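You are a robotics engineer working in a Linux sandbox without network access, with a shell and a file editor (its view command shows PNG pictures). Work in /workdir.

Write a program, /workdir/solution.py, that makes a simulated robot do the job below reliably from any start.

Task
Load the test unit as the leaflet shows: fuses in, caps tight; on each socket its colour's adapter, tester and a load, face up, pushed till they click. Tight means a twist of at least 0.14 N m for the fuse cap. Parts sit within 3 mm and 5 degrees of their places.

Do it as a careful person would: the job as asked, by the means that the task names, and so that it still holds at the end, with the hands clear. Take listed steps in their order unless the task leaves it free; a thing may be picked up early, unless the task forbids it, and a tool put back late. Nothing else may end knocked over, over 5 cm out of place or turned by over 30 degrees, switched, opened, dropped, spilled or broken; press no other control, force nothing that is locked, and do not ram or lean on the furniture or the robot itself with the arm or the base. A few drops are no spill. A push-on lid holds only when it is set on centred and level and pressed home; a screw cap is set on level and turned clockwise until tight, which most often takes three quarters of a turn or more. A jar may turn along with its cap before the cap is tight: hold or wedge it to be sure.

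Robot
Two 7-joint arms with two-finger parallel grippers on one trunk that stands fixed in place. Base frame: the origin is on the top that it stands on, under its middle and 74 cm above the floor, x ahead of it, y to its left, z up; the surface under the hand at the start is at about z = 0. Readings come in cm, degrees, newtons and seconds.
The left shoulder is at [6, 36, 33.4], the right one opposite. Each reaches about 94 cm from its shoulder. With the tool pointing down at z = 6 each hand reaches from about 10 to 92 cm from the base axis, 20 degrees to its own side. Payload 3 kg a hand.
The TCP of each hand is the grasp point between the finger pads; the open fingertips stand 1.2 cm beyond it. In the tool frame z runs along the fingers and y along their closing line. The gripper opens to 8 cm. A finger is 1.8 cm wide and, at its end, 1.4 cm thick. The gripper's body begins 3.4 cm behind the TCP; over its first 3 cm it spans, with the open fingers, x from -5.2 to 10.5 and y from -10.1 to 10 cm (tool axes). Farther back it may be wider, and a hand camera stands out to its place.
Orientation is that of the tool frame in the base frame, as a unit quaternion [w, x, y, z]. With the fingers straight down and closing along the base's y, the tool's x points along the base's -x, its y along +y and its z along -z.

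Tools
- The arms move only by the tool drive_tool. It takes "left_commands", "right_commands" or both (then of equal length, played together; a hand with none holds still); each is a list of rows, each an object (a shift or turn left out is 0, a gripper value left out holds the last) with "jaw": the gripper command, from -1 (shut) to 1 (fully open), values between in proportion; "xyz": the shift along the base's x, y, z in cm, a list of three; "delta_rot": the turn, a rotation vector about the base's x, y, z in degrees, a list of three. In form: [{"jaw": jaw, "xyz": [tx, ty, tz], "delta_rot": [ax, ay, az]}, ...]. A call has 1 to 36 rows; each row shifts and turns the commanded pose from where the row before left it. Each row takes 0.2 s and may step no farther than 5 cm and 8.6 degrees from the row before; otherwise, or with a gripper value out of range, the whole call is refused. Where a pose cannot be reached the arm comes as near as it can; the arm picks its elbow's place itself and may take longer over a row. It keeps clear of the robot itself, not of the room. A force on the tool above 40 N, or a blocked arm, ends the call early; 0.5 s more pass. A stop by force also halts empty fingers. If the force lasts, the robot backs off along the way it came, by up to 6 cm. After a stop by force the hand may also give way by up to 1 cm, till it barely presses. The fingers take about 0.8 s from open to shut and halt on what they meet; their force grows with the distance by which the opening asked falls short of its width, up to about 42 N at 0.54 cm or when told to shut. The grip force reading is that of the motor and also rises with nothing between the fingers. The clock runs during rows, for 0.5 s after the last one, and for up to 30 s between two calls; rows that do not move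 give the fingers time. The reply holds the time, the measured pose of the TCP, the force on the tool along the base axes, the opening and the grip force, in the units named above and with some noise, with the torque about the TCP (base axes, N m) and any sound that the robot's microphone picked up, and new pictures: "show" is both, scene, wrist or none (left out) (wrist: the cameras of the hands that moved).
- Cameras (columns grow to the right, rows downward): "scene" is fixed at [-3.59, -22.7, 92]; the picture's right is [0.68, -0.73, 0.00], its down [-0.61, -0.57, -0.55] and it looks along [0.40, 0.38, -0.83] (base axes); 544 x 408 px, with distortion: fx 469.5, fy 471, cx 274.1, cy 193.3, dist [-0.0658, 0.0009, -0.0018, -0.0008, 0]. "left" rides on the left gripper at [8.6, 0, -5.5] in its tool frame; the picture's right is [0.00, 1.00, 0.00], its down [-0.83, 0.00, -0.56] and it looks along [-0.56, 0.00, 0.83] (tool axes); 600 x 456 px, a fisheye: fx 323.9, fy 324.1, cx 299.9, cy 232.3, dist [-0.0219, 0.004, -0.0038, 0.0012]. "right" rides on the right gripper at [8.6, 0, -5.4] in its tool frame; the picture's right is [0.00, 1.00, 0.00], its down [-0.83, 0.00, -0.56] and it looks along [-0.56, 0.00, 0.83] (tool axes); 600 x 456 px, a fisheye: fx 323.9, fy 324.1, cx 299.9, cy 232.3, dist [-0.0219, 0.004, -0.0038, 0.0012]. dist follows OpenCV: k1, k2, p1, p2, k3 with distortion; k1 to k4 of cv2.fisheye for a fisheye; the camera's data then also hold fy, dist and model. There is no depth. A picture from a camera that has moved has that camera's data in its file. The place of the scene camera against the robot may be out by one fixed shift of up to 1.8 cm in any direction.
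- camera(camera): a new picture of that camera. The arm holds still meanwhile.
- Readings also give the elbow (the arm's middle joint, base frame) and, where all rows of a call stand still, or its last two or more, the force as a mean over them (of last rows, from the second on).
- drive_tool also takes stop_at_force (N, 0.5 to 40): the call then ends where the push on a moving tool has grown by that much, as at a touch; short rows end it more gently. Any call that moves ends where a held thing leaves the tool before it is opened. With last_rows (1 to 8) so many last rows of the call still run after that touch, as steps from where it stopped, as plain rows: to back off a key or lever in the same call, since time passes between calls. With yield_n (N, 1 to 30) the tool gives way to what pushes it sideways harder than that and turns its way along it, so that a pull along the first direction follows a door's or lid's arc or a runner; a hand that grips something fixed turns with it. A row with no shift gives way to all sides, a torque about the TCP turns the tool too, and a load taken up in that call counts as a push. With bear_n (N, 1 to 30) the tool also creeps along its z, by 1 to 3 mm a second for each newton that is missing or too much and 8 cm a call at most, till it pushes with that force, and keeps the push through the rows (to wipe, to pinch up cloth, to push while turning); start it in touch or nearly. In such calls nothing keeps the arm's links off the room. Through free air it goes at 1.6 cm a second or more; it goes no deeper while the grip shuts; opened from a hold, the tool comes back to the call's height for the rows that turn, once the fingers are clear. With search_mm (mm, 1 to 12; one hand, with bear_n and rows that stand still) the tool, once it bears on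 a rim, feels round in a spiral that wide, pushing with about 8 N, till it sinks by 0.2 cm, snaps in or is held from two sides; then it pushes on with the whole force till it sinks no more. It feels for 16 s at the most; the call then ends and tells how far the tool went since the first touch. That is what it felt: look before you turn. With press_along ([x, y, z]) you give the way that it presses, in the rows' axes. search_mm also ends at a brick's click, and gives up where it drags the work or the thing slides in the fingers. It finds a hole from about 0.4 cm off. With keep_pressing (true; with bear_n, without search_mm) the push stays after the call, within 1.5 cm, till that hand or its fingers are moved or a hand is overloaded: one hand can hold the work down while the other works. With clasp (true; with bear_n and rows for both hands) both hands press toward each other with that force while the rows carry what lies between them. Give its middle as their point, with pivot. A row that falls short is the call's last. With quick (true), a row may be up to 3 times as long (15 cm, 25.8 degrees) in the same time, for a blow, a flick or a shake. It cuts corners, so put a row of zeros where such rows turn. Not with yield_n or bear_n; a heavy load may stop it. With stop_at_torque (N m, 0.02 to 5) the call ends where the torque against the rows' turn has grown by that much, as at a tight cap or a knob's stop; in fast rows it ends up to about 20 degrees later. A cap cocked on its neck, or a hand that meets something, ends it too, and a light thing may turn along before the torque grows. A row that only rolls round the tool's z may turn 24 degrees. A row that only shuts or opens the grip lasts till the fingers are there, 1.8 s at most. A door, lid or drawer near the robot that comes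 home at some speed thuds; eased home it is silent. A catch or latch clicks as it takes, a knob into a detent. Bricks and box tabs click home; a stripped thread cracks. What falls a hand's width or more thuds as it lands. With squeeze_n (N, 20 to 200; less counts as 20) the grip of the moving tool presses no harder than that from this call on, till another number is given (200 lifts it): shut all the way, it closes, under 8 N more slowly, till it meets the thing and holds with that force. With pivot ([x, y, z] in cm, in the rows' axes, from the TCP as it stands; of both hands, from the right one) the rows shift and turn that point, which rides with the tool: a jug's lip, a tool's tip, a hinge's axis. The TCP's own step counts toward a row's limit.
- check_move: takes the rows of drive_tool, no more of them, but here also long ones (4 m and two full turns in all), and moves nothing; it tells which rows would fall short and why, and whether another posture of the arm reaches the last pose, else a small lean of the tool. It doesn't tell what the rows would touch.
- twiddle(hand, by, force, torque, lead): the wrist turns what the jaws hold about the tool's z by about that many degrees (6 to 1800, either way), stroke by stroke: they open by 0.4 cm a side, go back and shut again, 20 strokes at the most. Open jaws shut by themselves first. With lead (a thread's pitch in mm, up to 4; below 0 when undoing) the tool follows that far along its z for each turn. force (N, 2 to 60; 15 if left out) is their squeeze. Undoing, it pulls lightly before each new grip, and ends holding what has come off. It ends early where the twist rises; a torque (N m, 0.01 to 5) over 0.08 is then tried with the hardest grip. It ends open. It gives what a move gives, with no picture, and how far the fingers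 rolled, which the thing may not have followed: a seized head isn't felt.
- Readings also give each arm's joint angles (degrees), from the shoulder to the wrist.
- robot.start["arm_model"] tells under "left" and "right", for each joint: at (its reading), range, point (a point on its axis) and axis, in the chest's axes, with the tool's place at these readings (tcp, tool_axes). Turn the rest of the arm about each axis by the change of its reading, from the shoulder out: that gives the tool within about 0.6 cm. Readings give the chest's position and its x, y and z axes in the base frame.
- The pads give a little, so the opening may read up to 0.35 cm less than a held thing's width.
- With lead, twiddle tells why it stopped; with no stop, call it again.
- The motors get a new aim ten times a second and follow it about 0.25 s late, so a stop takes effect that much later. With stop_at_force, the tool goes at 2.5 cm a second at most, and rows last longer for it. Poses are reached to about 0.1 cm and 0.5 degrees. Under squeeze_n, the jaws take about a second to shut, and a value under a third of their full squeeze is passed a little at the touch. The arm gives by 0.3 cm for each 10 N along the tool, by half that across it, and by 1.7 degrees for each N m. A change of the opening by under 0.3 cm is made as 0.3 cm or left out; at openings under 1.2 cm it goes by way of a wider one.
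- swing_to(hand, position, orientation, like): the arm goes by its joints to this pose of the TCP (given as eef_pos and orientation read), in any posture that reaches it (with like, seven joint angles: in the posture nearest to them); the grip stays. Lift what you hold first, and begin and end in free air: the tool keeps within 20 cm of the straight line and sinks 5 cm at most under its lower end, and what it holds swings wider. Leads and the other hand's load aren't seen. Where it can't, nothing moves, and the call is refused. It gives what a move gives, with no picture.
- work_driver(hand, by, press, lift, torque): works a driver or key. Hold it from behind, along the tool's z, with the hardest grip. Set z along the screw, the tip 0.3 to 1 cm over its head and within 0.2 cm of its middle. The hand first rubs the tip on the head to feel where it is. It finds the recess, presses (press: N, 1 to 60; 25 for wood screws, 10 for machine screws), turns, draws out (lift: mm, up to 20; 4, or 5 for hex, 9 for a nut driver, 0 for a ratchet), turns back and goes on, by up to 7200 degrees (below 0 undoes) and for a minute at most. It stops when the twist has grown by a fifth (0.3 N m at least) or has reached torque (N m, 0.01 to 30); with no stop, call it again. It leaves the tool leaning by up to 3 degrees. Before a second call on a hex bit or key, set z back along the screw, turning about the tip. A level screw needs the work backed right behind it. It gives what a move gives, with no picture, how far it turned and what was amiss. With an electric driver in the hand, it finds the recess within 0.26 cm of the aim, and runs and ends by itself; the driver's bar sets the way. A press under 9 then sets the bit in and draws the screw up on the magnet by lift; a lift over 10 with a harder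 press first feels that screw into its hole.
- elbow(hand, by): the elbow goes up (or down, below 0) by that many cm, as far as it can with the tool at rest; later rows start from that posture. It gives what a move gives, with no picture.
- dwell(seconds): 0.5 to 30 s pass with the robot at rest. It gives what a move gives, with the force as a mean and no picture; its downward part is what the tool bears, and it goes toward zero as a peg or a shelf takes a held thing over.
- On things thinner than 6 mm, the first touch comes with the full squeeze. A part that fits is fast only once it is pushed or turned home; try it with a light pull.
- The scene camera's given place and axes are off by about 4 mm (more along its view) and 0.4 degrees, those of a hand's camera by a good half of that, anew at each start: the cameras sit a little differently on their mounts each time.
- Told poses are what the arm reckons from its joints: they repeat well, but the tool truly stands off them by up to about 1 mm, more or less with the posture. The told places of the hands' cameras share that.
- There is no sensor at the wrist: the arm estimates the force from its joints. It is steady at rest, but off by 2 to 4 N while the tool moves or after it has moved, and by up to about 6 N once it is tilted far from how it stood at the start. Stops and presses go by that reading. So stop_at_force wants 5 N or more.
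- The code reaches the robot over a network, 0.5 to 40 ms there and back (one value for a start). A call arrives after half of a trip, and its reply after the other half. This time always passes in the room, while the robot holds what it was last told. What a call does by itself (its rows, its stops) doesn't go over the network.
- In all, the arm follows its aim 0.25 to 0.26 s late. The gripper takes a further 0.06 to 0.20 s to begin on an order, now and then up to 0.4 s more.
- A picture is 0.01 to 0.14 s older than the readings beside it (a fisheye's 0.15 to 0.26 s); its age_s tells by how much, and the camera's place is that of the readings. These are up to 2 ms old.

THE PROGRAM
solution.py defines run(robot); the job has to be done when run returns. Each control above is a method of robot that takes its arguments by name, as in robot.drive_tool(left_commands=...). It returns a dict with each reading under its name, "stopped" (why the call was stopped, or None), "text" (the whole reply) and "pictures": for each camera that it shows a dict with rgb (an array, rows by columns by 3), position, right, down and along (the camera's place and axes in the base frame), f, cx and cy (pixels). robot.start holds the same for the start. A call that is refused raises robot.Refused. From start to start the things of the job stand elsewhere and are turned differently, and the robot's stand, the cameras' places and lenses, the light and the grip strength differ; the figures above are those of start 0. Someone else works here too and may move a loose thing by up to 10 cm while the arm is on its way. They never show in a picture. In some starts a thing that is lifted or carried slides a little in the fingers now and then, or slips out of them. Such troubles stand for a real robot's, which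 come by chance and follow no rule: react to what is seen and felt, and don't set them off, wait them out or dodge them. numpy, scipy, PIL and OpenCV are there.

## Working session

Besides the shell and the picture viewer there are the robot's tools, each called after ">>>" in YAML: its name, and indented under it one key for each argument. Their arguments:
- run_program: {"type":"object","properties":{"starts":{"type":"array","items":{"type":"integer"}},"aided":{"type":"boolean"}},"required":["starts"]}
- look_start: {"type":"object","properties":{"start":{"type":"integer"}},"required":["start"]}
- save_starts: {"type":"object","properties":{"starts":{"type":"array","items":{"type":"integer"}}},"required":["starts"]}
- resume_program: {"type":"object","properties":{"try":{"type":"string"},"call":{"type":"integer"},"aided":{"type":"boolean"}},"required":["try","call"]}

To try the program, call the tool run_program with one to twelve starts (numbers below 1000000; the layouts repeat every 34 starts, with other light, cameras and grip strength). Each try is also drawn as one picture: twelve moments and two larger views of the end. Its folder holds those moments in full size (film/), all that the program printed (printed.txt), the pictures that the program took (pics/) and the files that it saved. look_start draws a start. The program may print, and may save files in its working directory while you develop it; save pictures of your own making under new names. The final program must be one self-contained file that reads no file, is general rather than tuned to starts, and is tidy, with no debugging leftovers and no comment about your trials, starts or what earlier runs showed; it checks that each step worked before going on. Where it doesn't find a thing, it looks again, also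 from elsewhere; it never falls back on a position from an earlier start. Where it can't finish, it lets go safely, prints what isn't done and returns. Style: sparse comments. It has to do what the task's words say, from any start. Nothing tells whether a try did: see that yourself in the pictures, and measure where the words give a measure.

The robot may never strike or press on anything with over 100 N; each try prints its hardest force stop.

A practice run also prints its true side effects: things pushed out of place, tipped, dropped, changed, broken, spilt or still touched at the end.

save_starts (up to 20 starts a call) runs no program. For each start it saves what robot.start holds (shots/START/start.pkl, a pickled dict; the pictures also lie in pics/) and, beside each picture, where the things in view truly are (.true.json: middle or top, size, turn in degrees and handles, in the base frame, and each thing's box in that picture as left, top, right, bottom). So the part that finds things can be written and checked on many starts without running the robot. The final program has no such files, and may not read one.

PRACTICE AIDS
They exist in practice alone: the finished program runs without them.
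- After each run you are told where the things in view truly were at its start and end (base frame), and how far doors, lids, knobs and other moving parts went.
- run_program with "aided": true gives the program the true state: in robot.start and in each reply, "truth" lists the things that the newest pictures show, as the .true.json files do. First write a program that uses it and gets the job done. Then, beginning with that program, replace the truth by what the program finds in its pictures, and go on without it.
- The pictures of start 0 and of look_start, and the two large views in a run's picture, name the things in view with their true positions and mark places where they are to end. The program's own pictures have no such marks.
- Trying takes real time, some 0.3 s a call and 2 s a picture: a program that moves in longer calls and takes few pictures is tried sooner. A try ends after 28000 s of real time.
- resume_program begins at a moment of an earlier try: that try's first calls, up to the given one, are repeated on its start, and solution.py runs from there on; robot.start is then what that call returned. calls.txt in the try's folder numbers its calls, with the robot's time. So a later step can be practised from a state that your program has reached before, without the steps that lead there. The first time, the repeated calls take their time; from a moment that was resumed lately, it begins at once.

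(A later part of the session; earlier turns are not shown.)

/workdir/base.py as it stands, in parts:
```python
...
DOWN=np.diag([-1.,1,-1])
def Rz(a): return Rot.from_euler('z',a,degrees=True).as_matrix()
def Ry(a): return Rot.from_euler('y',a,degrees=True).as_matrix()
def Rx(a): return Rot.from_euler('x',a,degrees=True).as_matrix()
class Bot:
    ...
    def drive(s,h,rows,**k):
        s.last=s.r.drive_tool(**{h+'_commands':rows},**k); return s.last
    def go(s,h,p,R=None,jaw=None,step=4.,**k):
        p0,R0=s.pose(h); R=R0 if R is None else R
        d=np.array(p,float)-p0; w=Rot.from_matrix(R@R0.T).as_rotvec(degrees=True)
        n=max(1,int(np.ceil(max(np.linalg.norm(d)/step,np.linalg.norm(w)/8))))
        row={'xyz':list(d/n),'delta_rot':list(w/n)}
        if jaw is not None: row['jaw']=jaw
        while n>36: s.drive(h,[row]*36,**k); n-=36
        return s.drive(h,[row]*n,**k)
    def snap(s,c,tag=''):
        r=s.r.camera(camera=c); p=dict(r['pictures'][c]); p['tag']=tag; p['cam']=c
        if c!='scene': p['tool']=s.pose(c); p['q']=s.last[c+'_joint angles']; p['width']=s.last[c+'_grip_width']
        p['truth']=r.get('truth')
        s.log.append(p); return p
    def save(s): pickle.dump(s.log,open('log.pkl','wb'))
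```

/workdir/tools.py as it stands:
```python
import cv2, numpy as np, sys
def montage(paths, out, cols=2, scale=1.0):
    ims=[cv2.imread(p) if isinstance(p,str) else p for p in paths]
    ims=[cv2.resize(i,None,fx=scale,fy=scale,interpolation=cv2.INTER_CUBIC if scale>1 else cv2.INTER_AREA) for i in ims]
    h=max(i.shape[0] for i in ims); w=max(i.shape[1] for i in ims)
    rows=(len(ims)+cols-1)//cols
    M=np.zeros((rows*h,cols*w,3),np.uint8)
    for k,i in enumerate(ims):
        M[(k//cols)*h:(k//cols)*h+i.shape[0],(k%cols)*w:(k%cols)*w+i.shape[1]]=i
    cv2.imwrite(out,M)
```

View /workdir/v/a.png

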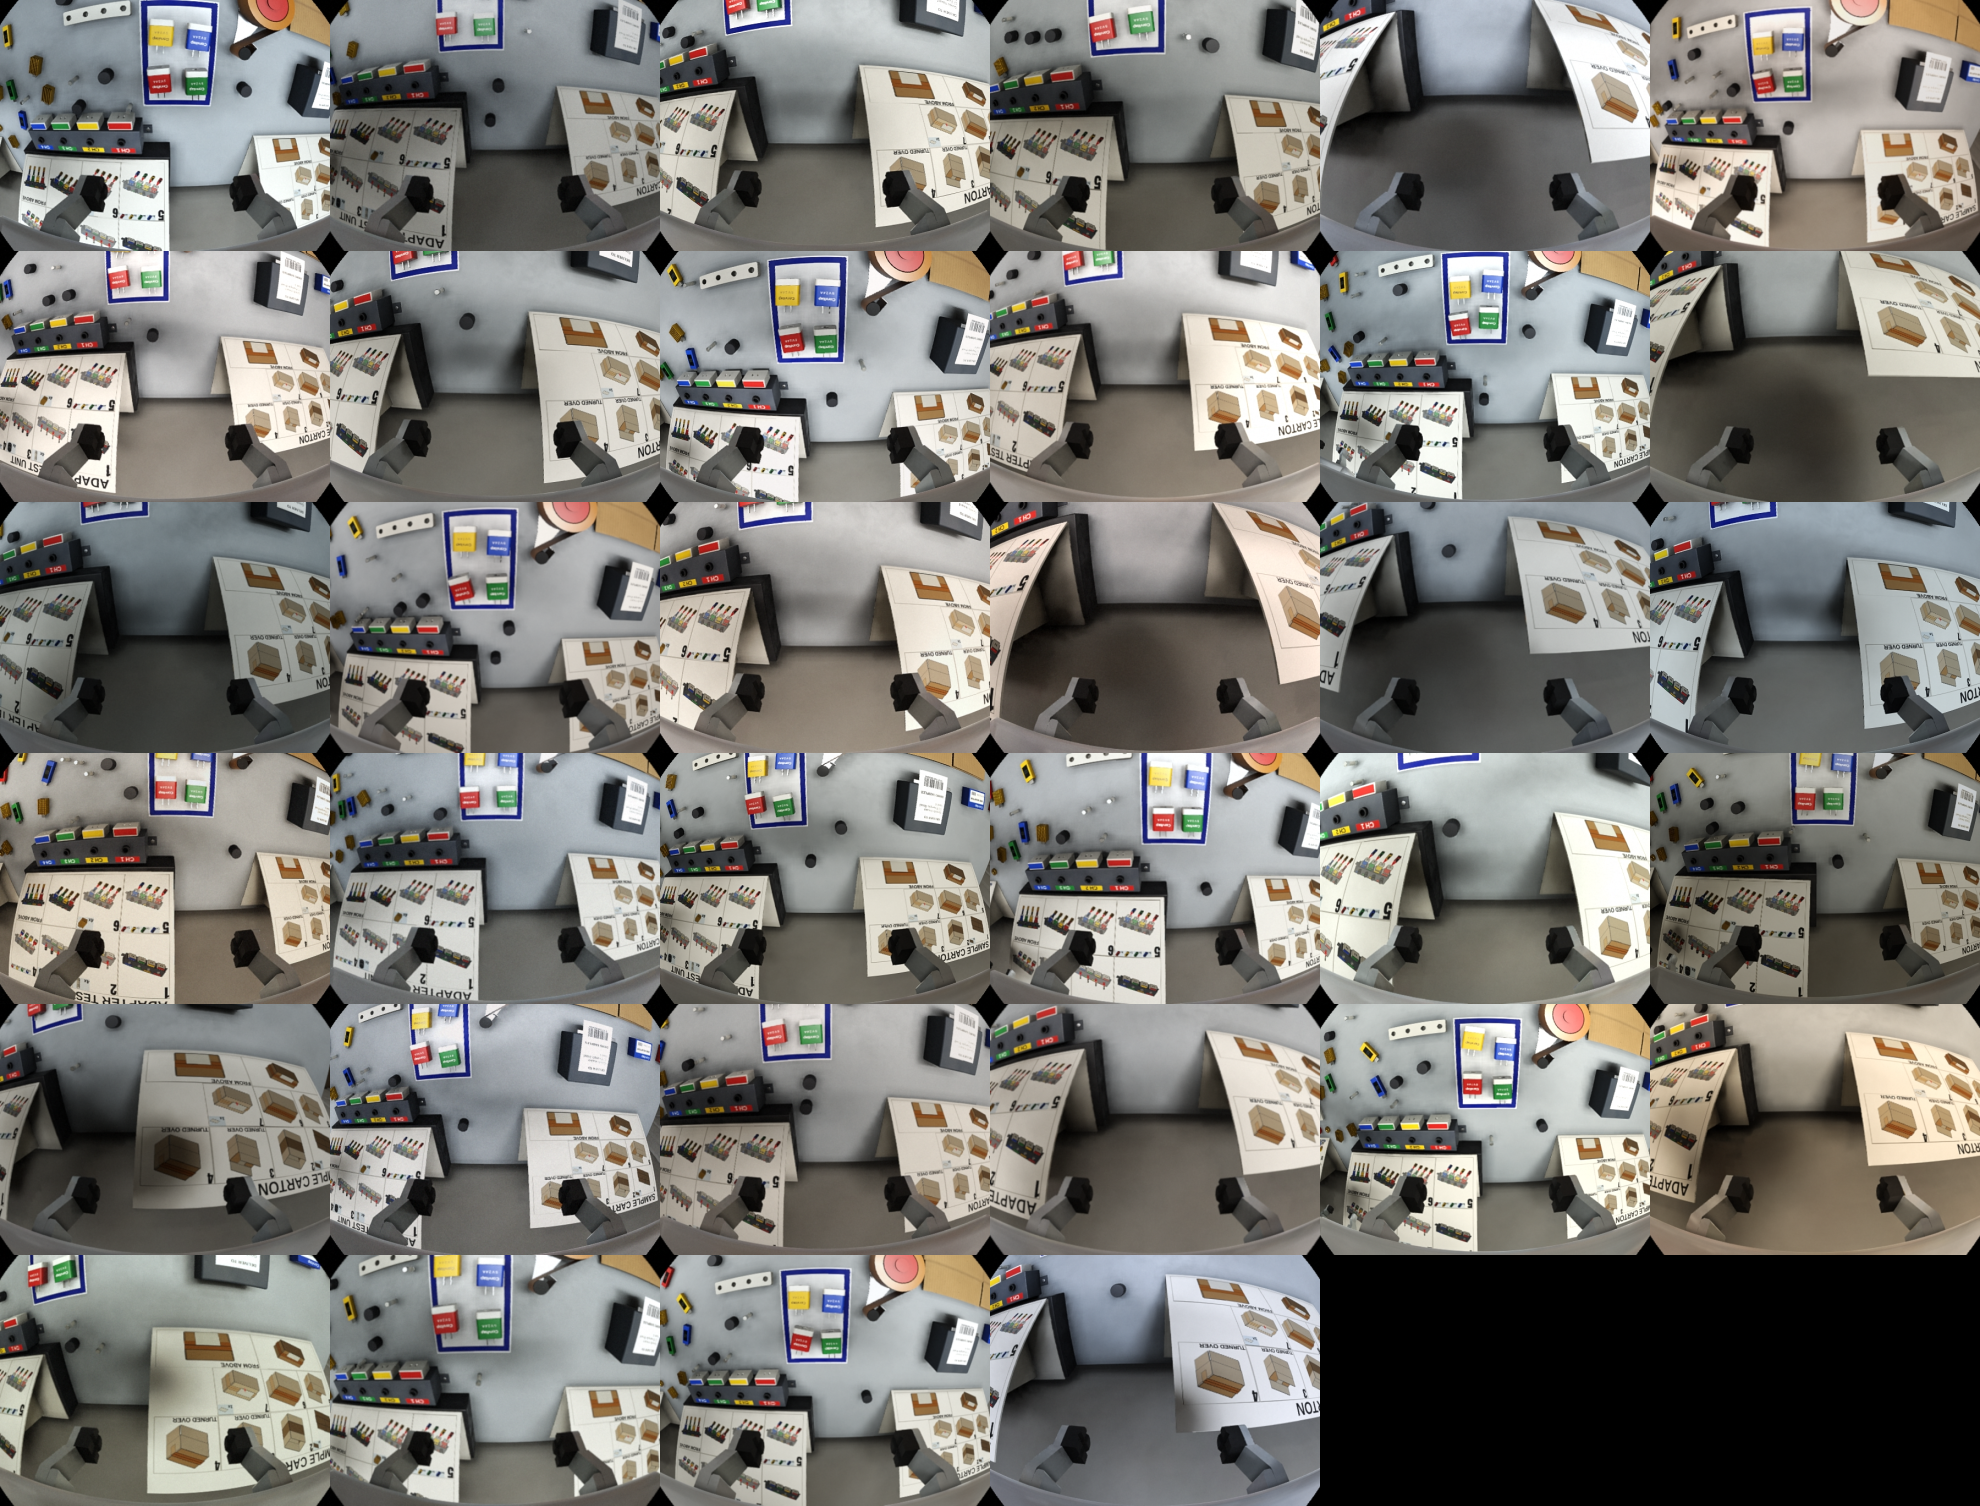

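```bash
cd /workdir; cat > kin.py <<'E'
import numpy as np
from scipy.spatial.transform import Rotation as Rot
def rotm(a,t):
    K=np.array([[0,-a[2],a[1]],[a[2],0,-a[0]],[-a[1],a[0],0]]); return np.eye(3)+np.sin(t)*K+(1-np.cos(t))*K@K
class Arm:
    def __init__(s,start,h):
        m=start['arm_model'][h]; c=np.array(start['chest position'])
        s.q0=np.radians(m['at']); s.lim=np.radians(m['range']); s.pt=np.array(m['point'])+c; s.ax=np.array(m['axis']); s.ax/=np.linalg.norm(s.ax,axis=1)[:,None]
        s.tcp=np.array(m['tcp'])+c; s.R0=np.array(m['tool_axes']).T
    def fk(s,q):
        R=np.eye(3); t=np.zeros(3); P=[];A=[]
        for i in range(7):
            P.append(R@s.pt[i]+t); A.append(R@s.ax[i])
            Q=rotm(s.ax[i],q[i]-s.q0[i]); t=t+R@(s.pt[i]-Q@s.pt[i]); R=R@Q
        return R@s.tcp+t,R@s.R0,np.array(P),np.array(A)
    def ik(s,p,R,q,it=80):
        q=q.copy()
        for _ in range(it):
            x,Q,P,A=s.fk(q); e=np.r_[p-x,20*Rot.from_matrix(R@Q.T).as_rotvec()]
            if np.linalg.norm(e)<.02: return q,0
            J=np.vstack([np.cross(A,x-P).T,20*A.T])
            free=np.ones(7)
            for k in range(3):
                Jf=J*free; d=Jf.T@np.linalg.solve(Jf@Jf.T+4*np.eye(6),e)
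                hit=((q+d<s.lim[:,0])&(d<0))|((q+d>s.lim[:,1])&(d>0))
                if not hit.any(): break
                free[hit]=0
            d*=min(1,.3/(np.abs(d).max()+1e-9)); q=np.clip(q+d,s.lim[:,0],s.lim[:,1])
        return q,np.linalg.norm(e)
E
python3 - <<'E'
import sys; sys.path.insert(0,'/workdir')
from kin import *; from base import *
np.set_printoptions(precision=1,suppress=True,linewidth=150)
st=pickle.load(open('/workdir/shots/0/start.pkl','rb'))
L=pickle.load(open('/workdir/runs/004_start0/log.pkl','rb'))
a=Arm(st,'right')
for p in L[:15:3]:
    x,R,P,A=a.fk(np.radians(p['q'])); print(x-p['tool'][0],Rot.from_matrix(R@p['tool'][1].T).as_rotvec(degrees=True))
a=Arm(st,'left')
print(a.fk(np.zeros(7))[2],a.fk(np.zeros(7))[3],a.fk(np.zeros(7))[:2])
rng=np.random.default_rng(0)
for r in [8,10,12,14,16,18,20,22,25,76,78,80,82]:
  for tilt in [0,15,30]:
    best=None
    for k in range(25):
        q,e=a.ik(np.array([6+r,36,2.]),Ry(tilt if r<50 else -tilt)@DOWN,a.q0 if k==0 else rng.uniform(a.lim[:,0],a.lim[:,1]))
        if best is None or e<best[1]: best=(q,e,k)
        if e==0: break
    print(r,tilt,np.degrees(best[0]),round(best[1],1),best[2])
E
```

```text
[-0.1 -0.  -0.1] [-0.1  0.   0.1]
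[-0.  -0.  -0.1] [-0.   0.1  0. ]
[ 0.1 -0.1 -0. ] [-0.  -0.1 -0.1]
[-0. -0.  0.] [ 0.  -0.  -0.1]
[-0.  0. -0.] [0.1 0.  0.1]
[[  6.   36.   33.4]
 [  6.   36.   33.4]
 [  6.   36.   65. ]
 [ 14.2  36.   65. ]
 [  6.   36.  103.4]
 [  6.   36.  103.4]
 [ -2.8  36.  114.1]] [[ 0.  0. -1.]
 [-0.  1.  0.]
 [ 0.  0. -1.]
 [-0.  1. -0.]
 [-0. -0. -1.]
 [-0.  1. -0.]
 [-0. -0. -1.]] (array([ -2.8,  36. , 124.1]), array([[ 1., -0.,  0.],
       [ 0.,  1.,  0.],
       [-0., -0.,  1.]]))
8 0 [ -13.1   30.8  -17.3  162.6 -127.4   -8.9   95.3] 8.1 13
8 15 [  -2.9   20.4  -21.8  173.7 -129.6   -1.7  105.1] 0 1
8 30 [  12.    35.1  -17.2  157.  -158.6  -20.6 -207. ] 0 7
10 0 [-157.7   80.9  -19.4  162.9  122.    61.9   45.5] 17.8 11
10 15 [102.1  66.6 -60.  164.4  85.5  77.2 -53.8] 8.7 0
10 30 [  37.6   43.5  -45.   159.7 -125.5  -32.2  115.9] 0 6
12 0 [ -83.7   48.8   36.1  149.   143.4  -17.6 -205.9] 13.7 8
12 15 [   5.7   24.6  -13.3  161.1 -159.4  -10.5 -207.9] 0 24
12 30 [  71.   -54.2 -115.7  173.7  -82.5   68.7   49.1] 0 0
14 0 [  53.5   16.3  -24.8  173.1  139.5   10.5 -110.4] 0 0
14 15 [  25.3   27.2  -40.3  164.9 -122.4  -16.2  107.6] 0 1
14 30 [  81.8  -43.1 -116.1  171.5  -72.9   56.4   46.4] 0 0
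16 0 [  57.3   17.1  -28.1  171.9  131.1   10.6 -101.4] 0 0
16 15 [  73.4  -73.9 -116.   164.4  -90.    81.8   52.6] 4.8 0
16 30 [  97.1  -29.  -121.1  170.4  -57.4   42.5   38.1] 0 0
18 0 [ 106.8  -20.4 -138.9  172.1 -119.8   15.3   86.7] 0 0
18 15 [  62.5  -69.8 -114.1  173.1  -98.8   76.1   51.6] 0 0
18 30 [ 110.8  -22.1 -127.8  168.9  -43.6   36.8   29.6] 0 0
20 0 [  78.4  -37.6 -119.4  173.5 -111.4   34.8   68.5] 0 0
20 15 [  82.6  -40.6 -115.1  169.9  -83.4   44.9   52.4] 0 0
20 30 [ 43.2  15.1 -34.8 167.6  23.   32.4 -15.9] 0 0
22 0 [  68.3  -56.4 -115.6  172.7 -110.9   53.5   60.1] 0 0
22 15 [ 100.3  -26.2 -123.8  168.4  -69.1   29.6   46.2] 0 0
22 30 [ 38.5  15.7 -31.6 164.5  20.   33.9 -14.1] 0 0
25 0 [  84.8  -41.5 -117.8  167.  -102.8   37.    65.6] 0 0
25 15 [ 42.7  14.6 -31.2 167.8  36.1  17.8 -24.8] 0 0
25 30 [ 25.3  16.2 -21.3 159.8  12.7  35.9  -9.1] 0 0
76 0 [ 5.  63.9 -7.7 64.7  8.8 52.  -3.9] 0 0
76 15 [ 5.5 57.3 -6.4 82.5 10.8 25.7 -6.4] 0 0
76 30 [  3.8  56.7  -2.4  91.5  15.5   2.  -12.4] 0 0
78 0 [ 4.2 69.8 -7.7 53.4  8.6 57.2 -3.2] 0 0
78 15 [ 5.3 60.9 -6.6 75.3 10.5 29.3 -5.7] 0 0
78 30 [  4.3  59.5  -3.5  85.5  14.9   5.2 -11.2] 0 0
80 0 [ 0.3 83.9 -1.  26.7  1.1 69.2 -0.2] 0.0 6
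80 15 [ 4.9 65.1 -6.9 67.1 10.1 33.2 -5. ] 0 0
80 30 [  4.5  62.7  -4.4  79.   14.3   8.6 -10. ] 0 0
82 0 [ 0.4 78.7 -0.9 36.5  1.  62.7 -0.3] 1.7 0
82 15 [ 4.3 70.5 -7.1 56.7  9.7 38.2 -4.1] 0 0
82 30 [ 4.6 66.4 -5.2 71.6 13.7 12.4 -8.8] 0 0
```

```bash
cd /workdir; cat >> base.py <<'E'
CAM=np.array([8.6,0,-5.45])
def look_pose(target,dist,yaw=0,pitch=0,roll=0,off=18):
    R=Rz(yaw)@Rx(roll)@Ry(-pitch)@DOWN
    a=np.radians(34.25-off); d=np.array([-np.sin(a),0,np.cos(a)])
    return np.array(target,float)-R@(CAM+dist*d),R
E
cat > solution.py <<'E'
import sys,os; sys.path.insert(0,'/workdir')
from base import *
def run(robot):
    b=Bot(robot)
    def tour(h,views):
        for v in views:
            p,R=look_pose(*v)
            r=b.go(h,p,R); r=b.drive(h,[{}]*2)
            print(h,v,np.round(p,2),r['stopped'],r[h+'_eef_pos'],r[h+'_joint angles'],r['time'])
            b.snap(h,str(v))
    b.go('right',[35,-30,35])
    U=[([47,y,4],d,yaw,pi,ro) for y,d,yaw,pi,ro in [(20,26,0,0,0),(20,26,45,0,0),(20,28,80,0,0),(20,26,0,30,0),(20,26,-45,0,0),(20,28,-80,0,0),(20,24,0,10,20),(20,24,0,10,-20),(31,16,0,15,0),(24,16,0,30,0),(16,16,0,30,0),(9,16,0,15,0),(12,15,0,-10,0),(27,15,0,-10,0)]]
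    A=[([38,39.8,2],d,yaw,pi,0) for d,yaw,pi in [(18,0,-15),(15,0,0),(15,0,25),(17,45,10),(17,-45,10),(17,-90,15),(17,-140,25)]]
    T=[([22.1,1.3,1],d,yaw,pi,0) for d,yaw,pi in [(18,0,-15),(14,0,0),(14,0,25),(15,45,10),(15,-45,10),(15,-90,25),(15,-140,25)]]
    Ld=[([32,10,1],d,yaw,pi,0) for d,yaw,pi in [(17,-24,-15),(14,-24,0),(15,-24,25),(15,30,10),(15,-70,10),(15,-114,25),(15,-160,25)]]
    tour('left',U); b.go('left',[38,40,20],DOWN); tour('left',A); b.go('left',[38,30,20],Rz(-70)@DOWN); b.go('left',[38,10,20],DOWN); tour('left',Ld)
    b.go('left',[38,10,20],Rz(-70)@DOWN); b.go('left',[32,5,20],DOWN); tour('left',T)
    b.go('left',[38,10,25],Rz(-70)@DOWN);b.go('left',[35,50,32],DOWN)
    b.go('right',[40,10,30]); tour('right',U)
    b.save()
E
```

```text
(no output)
```

>>> run_program:
  starts: [0]

```text
start 0: the program ran to its end; ended at 156 s after 156 calls; force stops 0; side effects: none; picture: runs/005_start0/film.png
truly, at the start (base frame, cm): cartridge fuse middle [43.7, 33.0, 1.9], turned 73.0 degrees; cartridge fuse middle [39.8, 3.7, 1.9], turned 166.0 degrees; cartridge fuse middle [36.3, 21.1, 1.9], turned -79.0 degrees; cartridge fuse middle [14.0, -1.0, 1.9], turned -179.0 degrees; power adapter middle [38.0, 39.8, 1.6], turned -85.0 degrees; usb tester middle [23.4, -12.2, 0.8], turned -78.0 degrees; load resistor middle [32.0, 10.0, 1.0], turned -114.0 degrees; fuse cap middle [18.2, 20.8, 1.4], turned -49.0 degrees; power adapter middle [28.6, 40.0, 1.6], turned -94.0 degrees; usb tester middle [22.1, 1.3, 0.8], turned -91.0 degrees; load resistor middle [37.0, -9.4, 1.0], turned -114.0 degrees; fuse cap middle [43.2, 20.6, 1.4], turned -102.0 degrees; power adapter middle [38.4, 47.0, 1.6], turned -87.0 degrees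; usb tester middle [37.1, -2.0, 0.8], turned -93.0 degrees; load resistor middle [39.8, 11.8, 1.0], turned -117.0 degrees; fuse cap middle [38.9, 58.0, 1.4], turned 112.0 degrees
truly, at the end (base frame, cm): cartridge fuse middle [43.7, 33.0, 1.9], turned 73.0 degrees; cartridge fuse middle [39.8, 3.7, 1.9], turned 166.0 degrees; cartridge fuse middle [36.3, 21.1, 1.9], turned -79.0 degrees; cartridge fuse middle [14.0, -1.0, 1.9], turned -179.0 degrees; power adapter middle [38.0, 39.8, 1.6], turned -85.0 degrees; usb tester middle [23.4, -12.2, 0.8], turned -78.0 degrees; load resistor middle [32.0, 10.0, 1.0], turned -114.0 degrees; fuse cap middle [18.2, 20.8, 1.4], turned -49.0 degrees; power adapter middle [28.6, 40.0, 1.6], turned -94.0 degrees; usb tester middle [22.1, 1.3, 0.8], turned -91.0 degrees; load resistor middle [37.0, -9.4, 1.0], turned -114.0 degrees; fuse cap middle [43.2, 20.6, 1.4], turned -102.0 degrees; power adapter middle [38.4, 47.0, 1.6], turned -87.0 degrees; usb tester middle [37.1, -2.0, 0.8], turned -93.0 degrees; load resistor middle [39.8, 11.8, 1.0], turned -117.0 degrees; fuse cap middle [38.9, 58.0, 1.4], turned 112.0 degrees
 ([22.1, 1.3, 1], 14, 0, 25, 0) [22.97  1.3  10.22] None [23.0, 1.29, 10.2] [154.5, 22.9, -80.0, 163.0, -16.5, 6.4, 92.8] 97.5
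left ([22.1, 1.3, 1], 15, 45, 10, 0) [24.07  3.27 10.58] None [24.1, 3.25, 10.56] [150.5, 12.3, -82.1, 158.6, 7.3, 24.0, 106.2] 100.2
left ([22.1, 1.3, 1], 15, -45, 10, 0) [24.07 -0.67 10.58] None [24.09, -0.73, 10.61] [109.6, 5.9, -43.7, 159.9, 0.3, 6.8, 21.5] 104.1
left ([22.1, 1.3, 1], 15, -90, 25, 0) [22.1   1.09 10.97] None [22.13, 1.06, 10.95] [40.1, 4.2, 33.3, 154.4, 110.7, 5.4, -127.1] 107.6
left ([22.1, 1.3, 1], 15, -140, 25, 0) [21.94  1.17 10.97] None [21.89, 1.25, 10.92] [34.0, 1.7, 28.5, 156.9, 57.7, 27.8, -130.5] 110.4
right ([47, 20, 4], 26, 0, 0, 0) [48.32 20.   23.51] None [48.33, 20.05, 23.5] [22.0, 39.4, 40.5, 85.8, -27.1, 64.9, 67.6] 121.5
right ([47, 20, 4], 26, 45, 0, 0) [47.94 20.94 23.51] None [47.88, 20.9, 23.49] [18.3, 43.5, 48.0, 83.9, -33.6, 67.5, 26.4] 124.1
right ([47, 20, 4], 28, 80, 0, 0) [47.13 20.75 25.43] None [47.15, 20.8, 25.47] [15.3, 44.0, 53.5, 83.7, -36.1, 70.8, -6.9] 126.8
right ([47, 20, 4], 26, 0, 30, 0) [38.39 20.   21.56] None [38.33, 20.03, 21.43] [34.1, 24.5, 33.6, 111.1, -57.8, 49.5, 103.6] 131.2
right ([47, 20, 4], 26, -45, 0, 0) [47.94 19.06 23.51] None [47.98, 19.08, 23.5] [23.6, 36.2, 36.7, 88.8, -23.1, 63.0, 110.7] 134.1
right ([47, 20, 4], 28, -80, 0, 0) [47.13 19.25 25.43] None [47.1, 19.23, 25.43] [86.9, 35.8, -42.6, 89.2, 25.8, 65.1, 118.5] 136.6
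right ([47, 20, 4], 24, 0, 10, 20) [45.8  13.96 20.59] None [45.79, 13.89, 20.64] [73.1, 18.8, -20.9, 122.1, 29.0, 20.2, 31.0] 140.3
right ([47, 20, 4], 24, 0, 10, -20) [45.8  26.04 20.59] None [45.77, 26.08, 20.56] [77.9, 57.1, -30.3, 54.2, 6.0, 84.8, 54.9] 143.1
right ([47, 31, 4], 16, 0, 15, 0) [48.42 31.   14.64] None [48.41, 30.98, 14.63] [77.1, 57.3, -27.3, 65.5, 11.4, 53.8, 56.4] 145.2
right ([47, 24, 4], 16, 0, 30, 0) [45.61 24.   14.64] None [45.57, 24.0, 14.7] [96.1, 46.4, -41.5, 99.3, 3.0, 30.0, 65.5] 147.1
right ([47, 16, 4], 16, 0, 30, 0) [45.61 16.   14.64] None [45.67, 15.96, 14.62] [100.2, 38.4, -46.3, 116.5, -0.3, 20.7, 64.5] 149.2
right ([47, 9, 4], 16, 0, 15, 0) [48.42  9.   14.64] None [48.37, 9.0, 14.59] [82.5, 27.9, -34.4, 120.3, 7.0, 26.7, 46.8] 151.0
right ([47, 12, 4], 15, 0, -10, 0) [52.89 12.   12.05] None [52.89, 12.05, 12.16] [60.0, 41.6, -19.5, 90.2, 22.9, 59.7, 31.1] 153.3
right ([47, 27, 4], 15, 0, -10, 0) [52.89 27.   12.05] None [52.9, 26.97, 11.95] [55.1, 75.7, -14.0, 27.0, 21.6, 84.6, 47.5] 155.9
```

```bash
cd /workdir; head -36 runs/005_start0/printed.txt; python3 -c "
from tools import *
import pickle
L=pickle.load(open('runs/005_start0/log.pkl','rb'))
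ims=[cv2.rotate(p['rgb'][...,::-1],cv2.ROTATE_180) for p in L]
montage(ims[14:21],'v/a.png',3,1.1)
montage(ims[21:35],'v/b.png',4,.85)
"
```

```text
left ([47, 20, 4], 26, 0, 0, 0) [48.32 20.   23.51] None [48.3, 20.03, 23.45] [17.8, -8.2, 2.9, 143.8, 0.6, 44.3, 20.2] 6.4
left ([47, 20, 4], 26, 45, 0, 0) [47.94 20.94 23.51] None [47.96, 20.92, 23.54] [13.6, -9.4, 6.2, 145.0, 1.4, 44.3, 63.8] 9.1
left ([47, 20, 4], 28, 80, 0, 0) [47.13 20.75 25.43] None [47.14, 20.77, 25.43] [10.5, -12.7, 9.8, 145.1, 3.1, 47.5, 97.8] 11.7
left ([47, 20, 4], 26, 0, 30, 0) [38.39 20.   21.56] None [38.31, 19.97, 21.61] [15.5, -28.0, 6.2, 173.5, -52.3, 10.1, 71.8] 15.3
left ([47, 20, 4], 26, -45, 0, 0) [47.94 19.06 23.51] None [47.96, 19.09, 23.46] [56.6, -9.9, -34.9, 143.7, -7.8, 44.7, -17.4] 18.2
left ([47, 20, 4], 28, -80, 0, 0) [47.13 19.25 25.43] None [47.09, 19.23, 25.44] [61.1, -14.9, -38.9, 143.9, -12.3, 48.4, -48.4] 20.7
left ([47, 20, 4], 24, 0, 10, 20) [45.8  13.96 20.59] None [45.78, 13.96, 20.55] [52.2, -2.2, -17.2, 141.7, -31.2, 48.2, 55.7] 24.4
left ([47, 20, 4], 24, 0, 10, -20) [45.8  26.04 20.59] None [45.81, 26.05, 20.67] [58.9, -23.6, -53.3, 161.8, -0.6, 20.3, 8.0] 27.1
left ([47, 31, 4], 16, 0, 15, 0) [48.42 31.   14.64] None [48.39, 31.0, 14.59] [47.4, -2.0, -43.9, 160.0, -17.6, 6.9, 20.7] 29.2
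left ([47, 24, 4], 16, 0, 30, 0) [45.61 24.   14.64] None [45.63, 24.0, 14.72] [94.0, -46.2, -89.0, 158.7, -110.6, 44.9, 93.9] 33.3
left ([47, 16, 4], 16, 0, 30, 0) [45.61 16.   14.64] None [45.57, 15.92, 14.59] [112.8, -45.2, -91.7, 153.1, -106.1, 50.1, 102.5] 35.4
left ([47, 9, 4], 16, 0, 15, 0) [48.42  9.   14.64] None [48.43, 9.0, 14.67] [130.5, -51.4, -97.7, 137.8, -84.1, 56.1, 88.7] 37.3
left ([47, 12, 4], 15, 0, -10, 0) [52.89 12.   12.05] None [52.85, 11.99, 12.04] [135.2, -62.1, -103.4, 120.6, -60.9, 69.4, 63.9] 39.6
left ([47, 27, 4], 15, 0, -10, 0) [52.89 27.   12.05] None [52.94, 27.03, 12.07] [113.1, -60.0, -100.5, 129.3, -62.7, 70.3, 52.2] 42.0
left ([38, 39.8, 2], 18, 0, -15, 0) [44.5  39.8  12.51] None [44.48, 39.77, 12.5] [85.6, -58.8, -94.0, 142.8, -61.8, 74.6, 39.3] 46.0
left ([38, 39.8, 2], 15, 0, 0, 0) [42.4  39.8  10.95] None [42.43, 39.74, 10.99] [74.1, -58.3, -93.8, 155.1, -78.6, 60.0, 44.8] 47.9
left ([38, 39.8, 2], 15, 0, 25, 0) [38.21 39.8  11.97] None [39.79, 39.76, 11.58] [37.8, -4.8, -61.7, 169.3, -63.0, -2.2, 38.8] 51.5
left ([38, 39.8, 2], 17, 45, 10, 0) [39.34 41.14 13.37] None [39.79, 39.77, 11.58] [37.8, -4.8, -61.7, 169.3, -63.0, -2.2, 38.8] 53.0
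left ([38, 39.8, 2], 17, -45, 10, 0) [39.34 38.46 13.37] None [39.35, 38.43, 13.44] [53.3, -29.8, -77.7, 167.9, -54.2, 24.5, -17.5] 55.7
left ([38, 39.8, 2], 17, -90, 15, 0) [38.  38.9 13.5] None [37.98, 38.88, 13.45] [56.2, -47.4, -86.2, 164.6, -54.9, 42.5, -66.3] 58.4
left ([38, 39.8, 2], 17, -140, 25, 0) [38.85 40.51 13.48] None [38.84, 40.52, 13.41] [70.7, -57.6, -92.0, 149.8, -48.1, 70.0, -115.1] 61.3
left ([32, 10, 1], 17, -24, -15, 0) [37.96  7.35 10.51] None [37.98, 7.4, 10.51] [79.2, 14.5, -37.3, 140.1, 19.7, 44.7, 1.3] 68.6
left ([32, 10, 1], 14, -24, 0, 0) [36.28  8.1   8.99] None [36.27, 8.07, 9.01] [83.6, 10.2, -36.9, 153.6, 18.2, 18.8, 5.6] 70.5
left ([32, 10, 1], 15, -24, 25, 0) [32.19  9.92 10.97] None [32.2, 9.89, 10.97] [121.6, 11.3, -68.2, 172.6, 6.1, -18.1, 25.8] 72.8
left ([32, 10, 1], 15, 30, 10, 0) [34.41 11.39 10.58] None [34.36, 11.39, 10.58] [136.0, 21.3, -80.5, 160.3, 35.8, 18.7, 52.0] 75.7
left ([32, 10, 1], 15, -70, 10, 0) [32.95  7.39 10.58] None [32.98, 7.36, 10.54] [85.7, 3.6, -32.6, 160.8, 37.2, 7.7, -53.1] 79.8
left ([32, 10, 1], 15, -114, 25, 0) [31.92  9.81 10.97] None [31.92, 9.77, 10.99] [72.9, -0.6, -29.4, 159.6, 62.9, 26.1, -129.3] 82.4
left ([32, 10, 1], 15, -160, 25, 0) [31.81  9.93 10.97] None [31.78, 10.0, 10.96] [68.9, 3.9, -29.6, 152.0, 34.8, 43.5, -150.3] 85.1
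left ([22.1, 1.3, 1], 18, 0, -15, 0) [28.6   1.3  11.51] None [28.62, 1.24, 11.55] [55.8, 6.3, -1.6, 146.9, 20.8, 37.7, 36.5] 92.5
left ([22.1, 1.3, 1], 14, 0, 0, 0) [26.78  1.3   8.99] None [26.77, 1.36, 8.98] [62.6, 7.1, -3.2, 155.0, 1.9, 18.3, 57.7] 94.3
left ([22.1, 1.3, 1], 14, 0, 25, 0) [22.97  1.3  10.22] None [23.0, 1.29, 10.2] [154.5, 22.9, -80.0, 163.0, -16.5, 6.4, 92.8] 97.5
left ([22.1, 1.3, 1], 15, 45, 10, 0) [24.07  3.27 10.58] None [24.1, 3.25, 10.56] [150.5, 12.3, -82.1, 158.6, 7.3, 24.0, 106.2] 100.2
left ([22.1, 1.3, 1], 15, -45, 10, 0) [24.07 -0.67 10.58] None [24.09, -0.73, 10.61] [109.6, 5.9, -43.7, 159.9, 0.3, 6.8, 21.5] 104.1
left ([22.1, 1.3, 1], 15, -90, 25, 0) [22.1   1.09 10.97] None [22.13, 1.06, 10.95] [40.1, 4.2, 33.3, 154.4, 110.7, 5.4, -127.1] 107.6
left ([22.1, 1.3, 1], 15, -140, 25, 0) [21.94  1.17 10.97] None [21.89, 1.25, 10.92] [34.0, 1.7, 28.5, 156.9, 57.7, 27.8, -130.5] 110.4
right ([47, 20, 4], 26, 0, 0, 0) [48.32 20.   23.51] None [48.33, 20.05, 23.5] [22.0, 39.4, 40.5, 85.8, -27.1, 64.9, 67.6] 121.5
```

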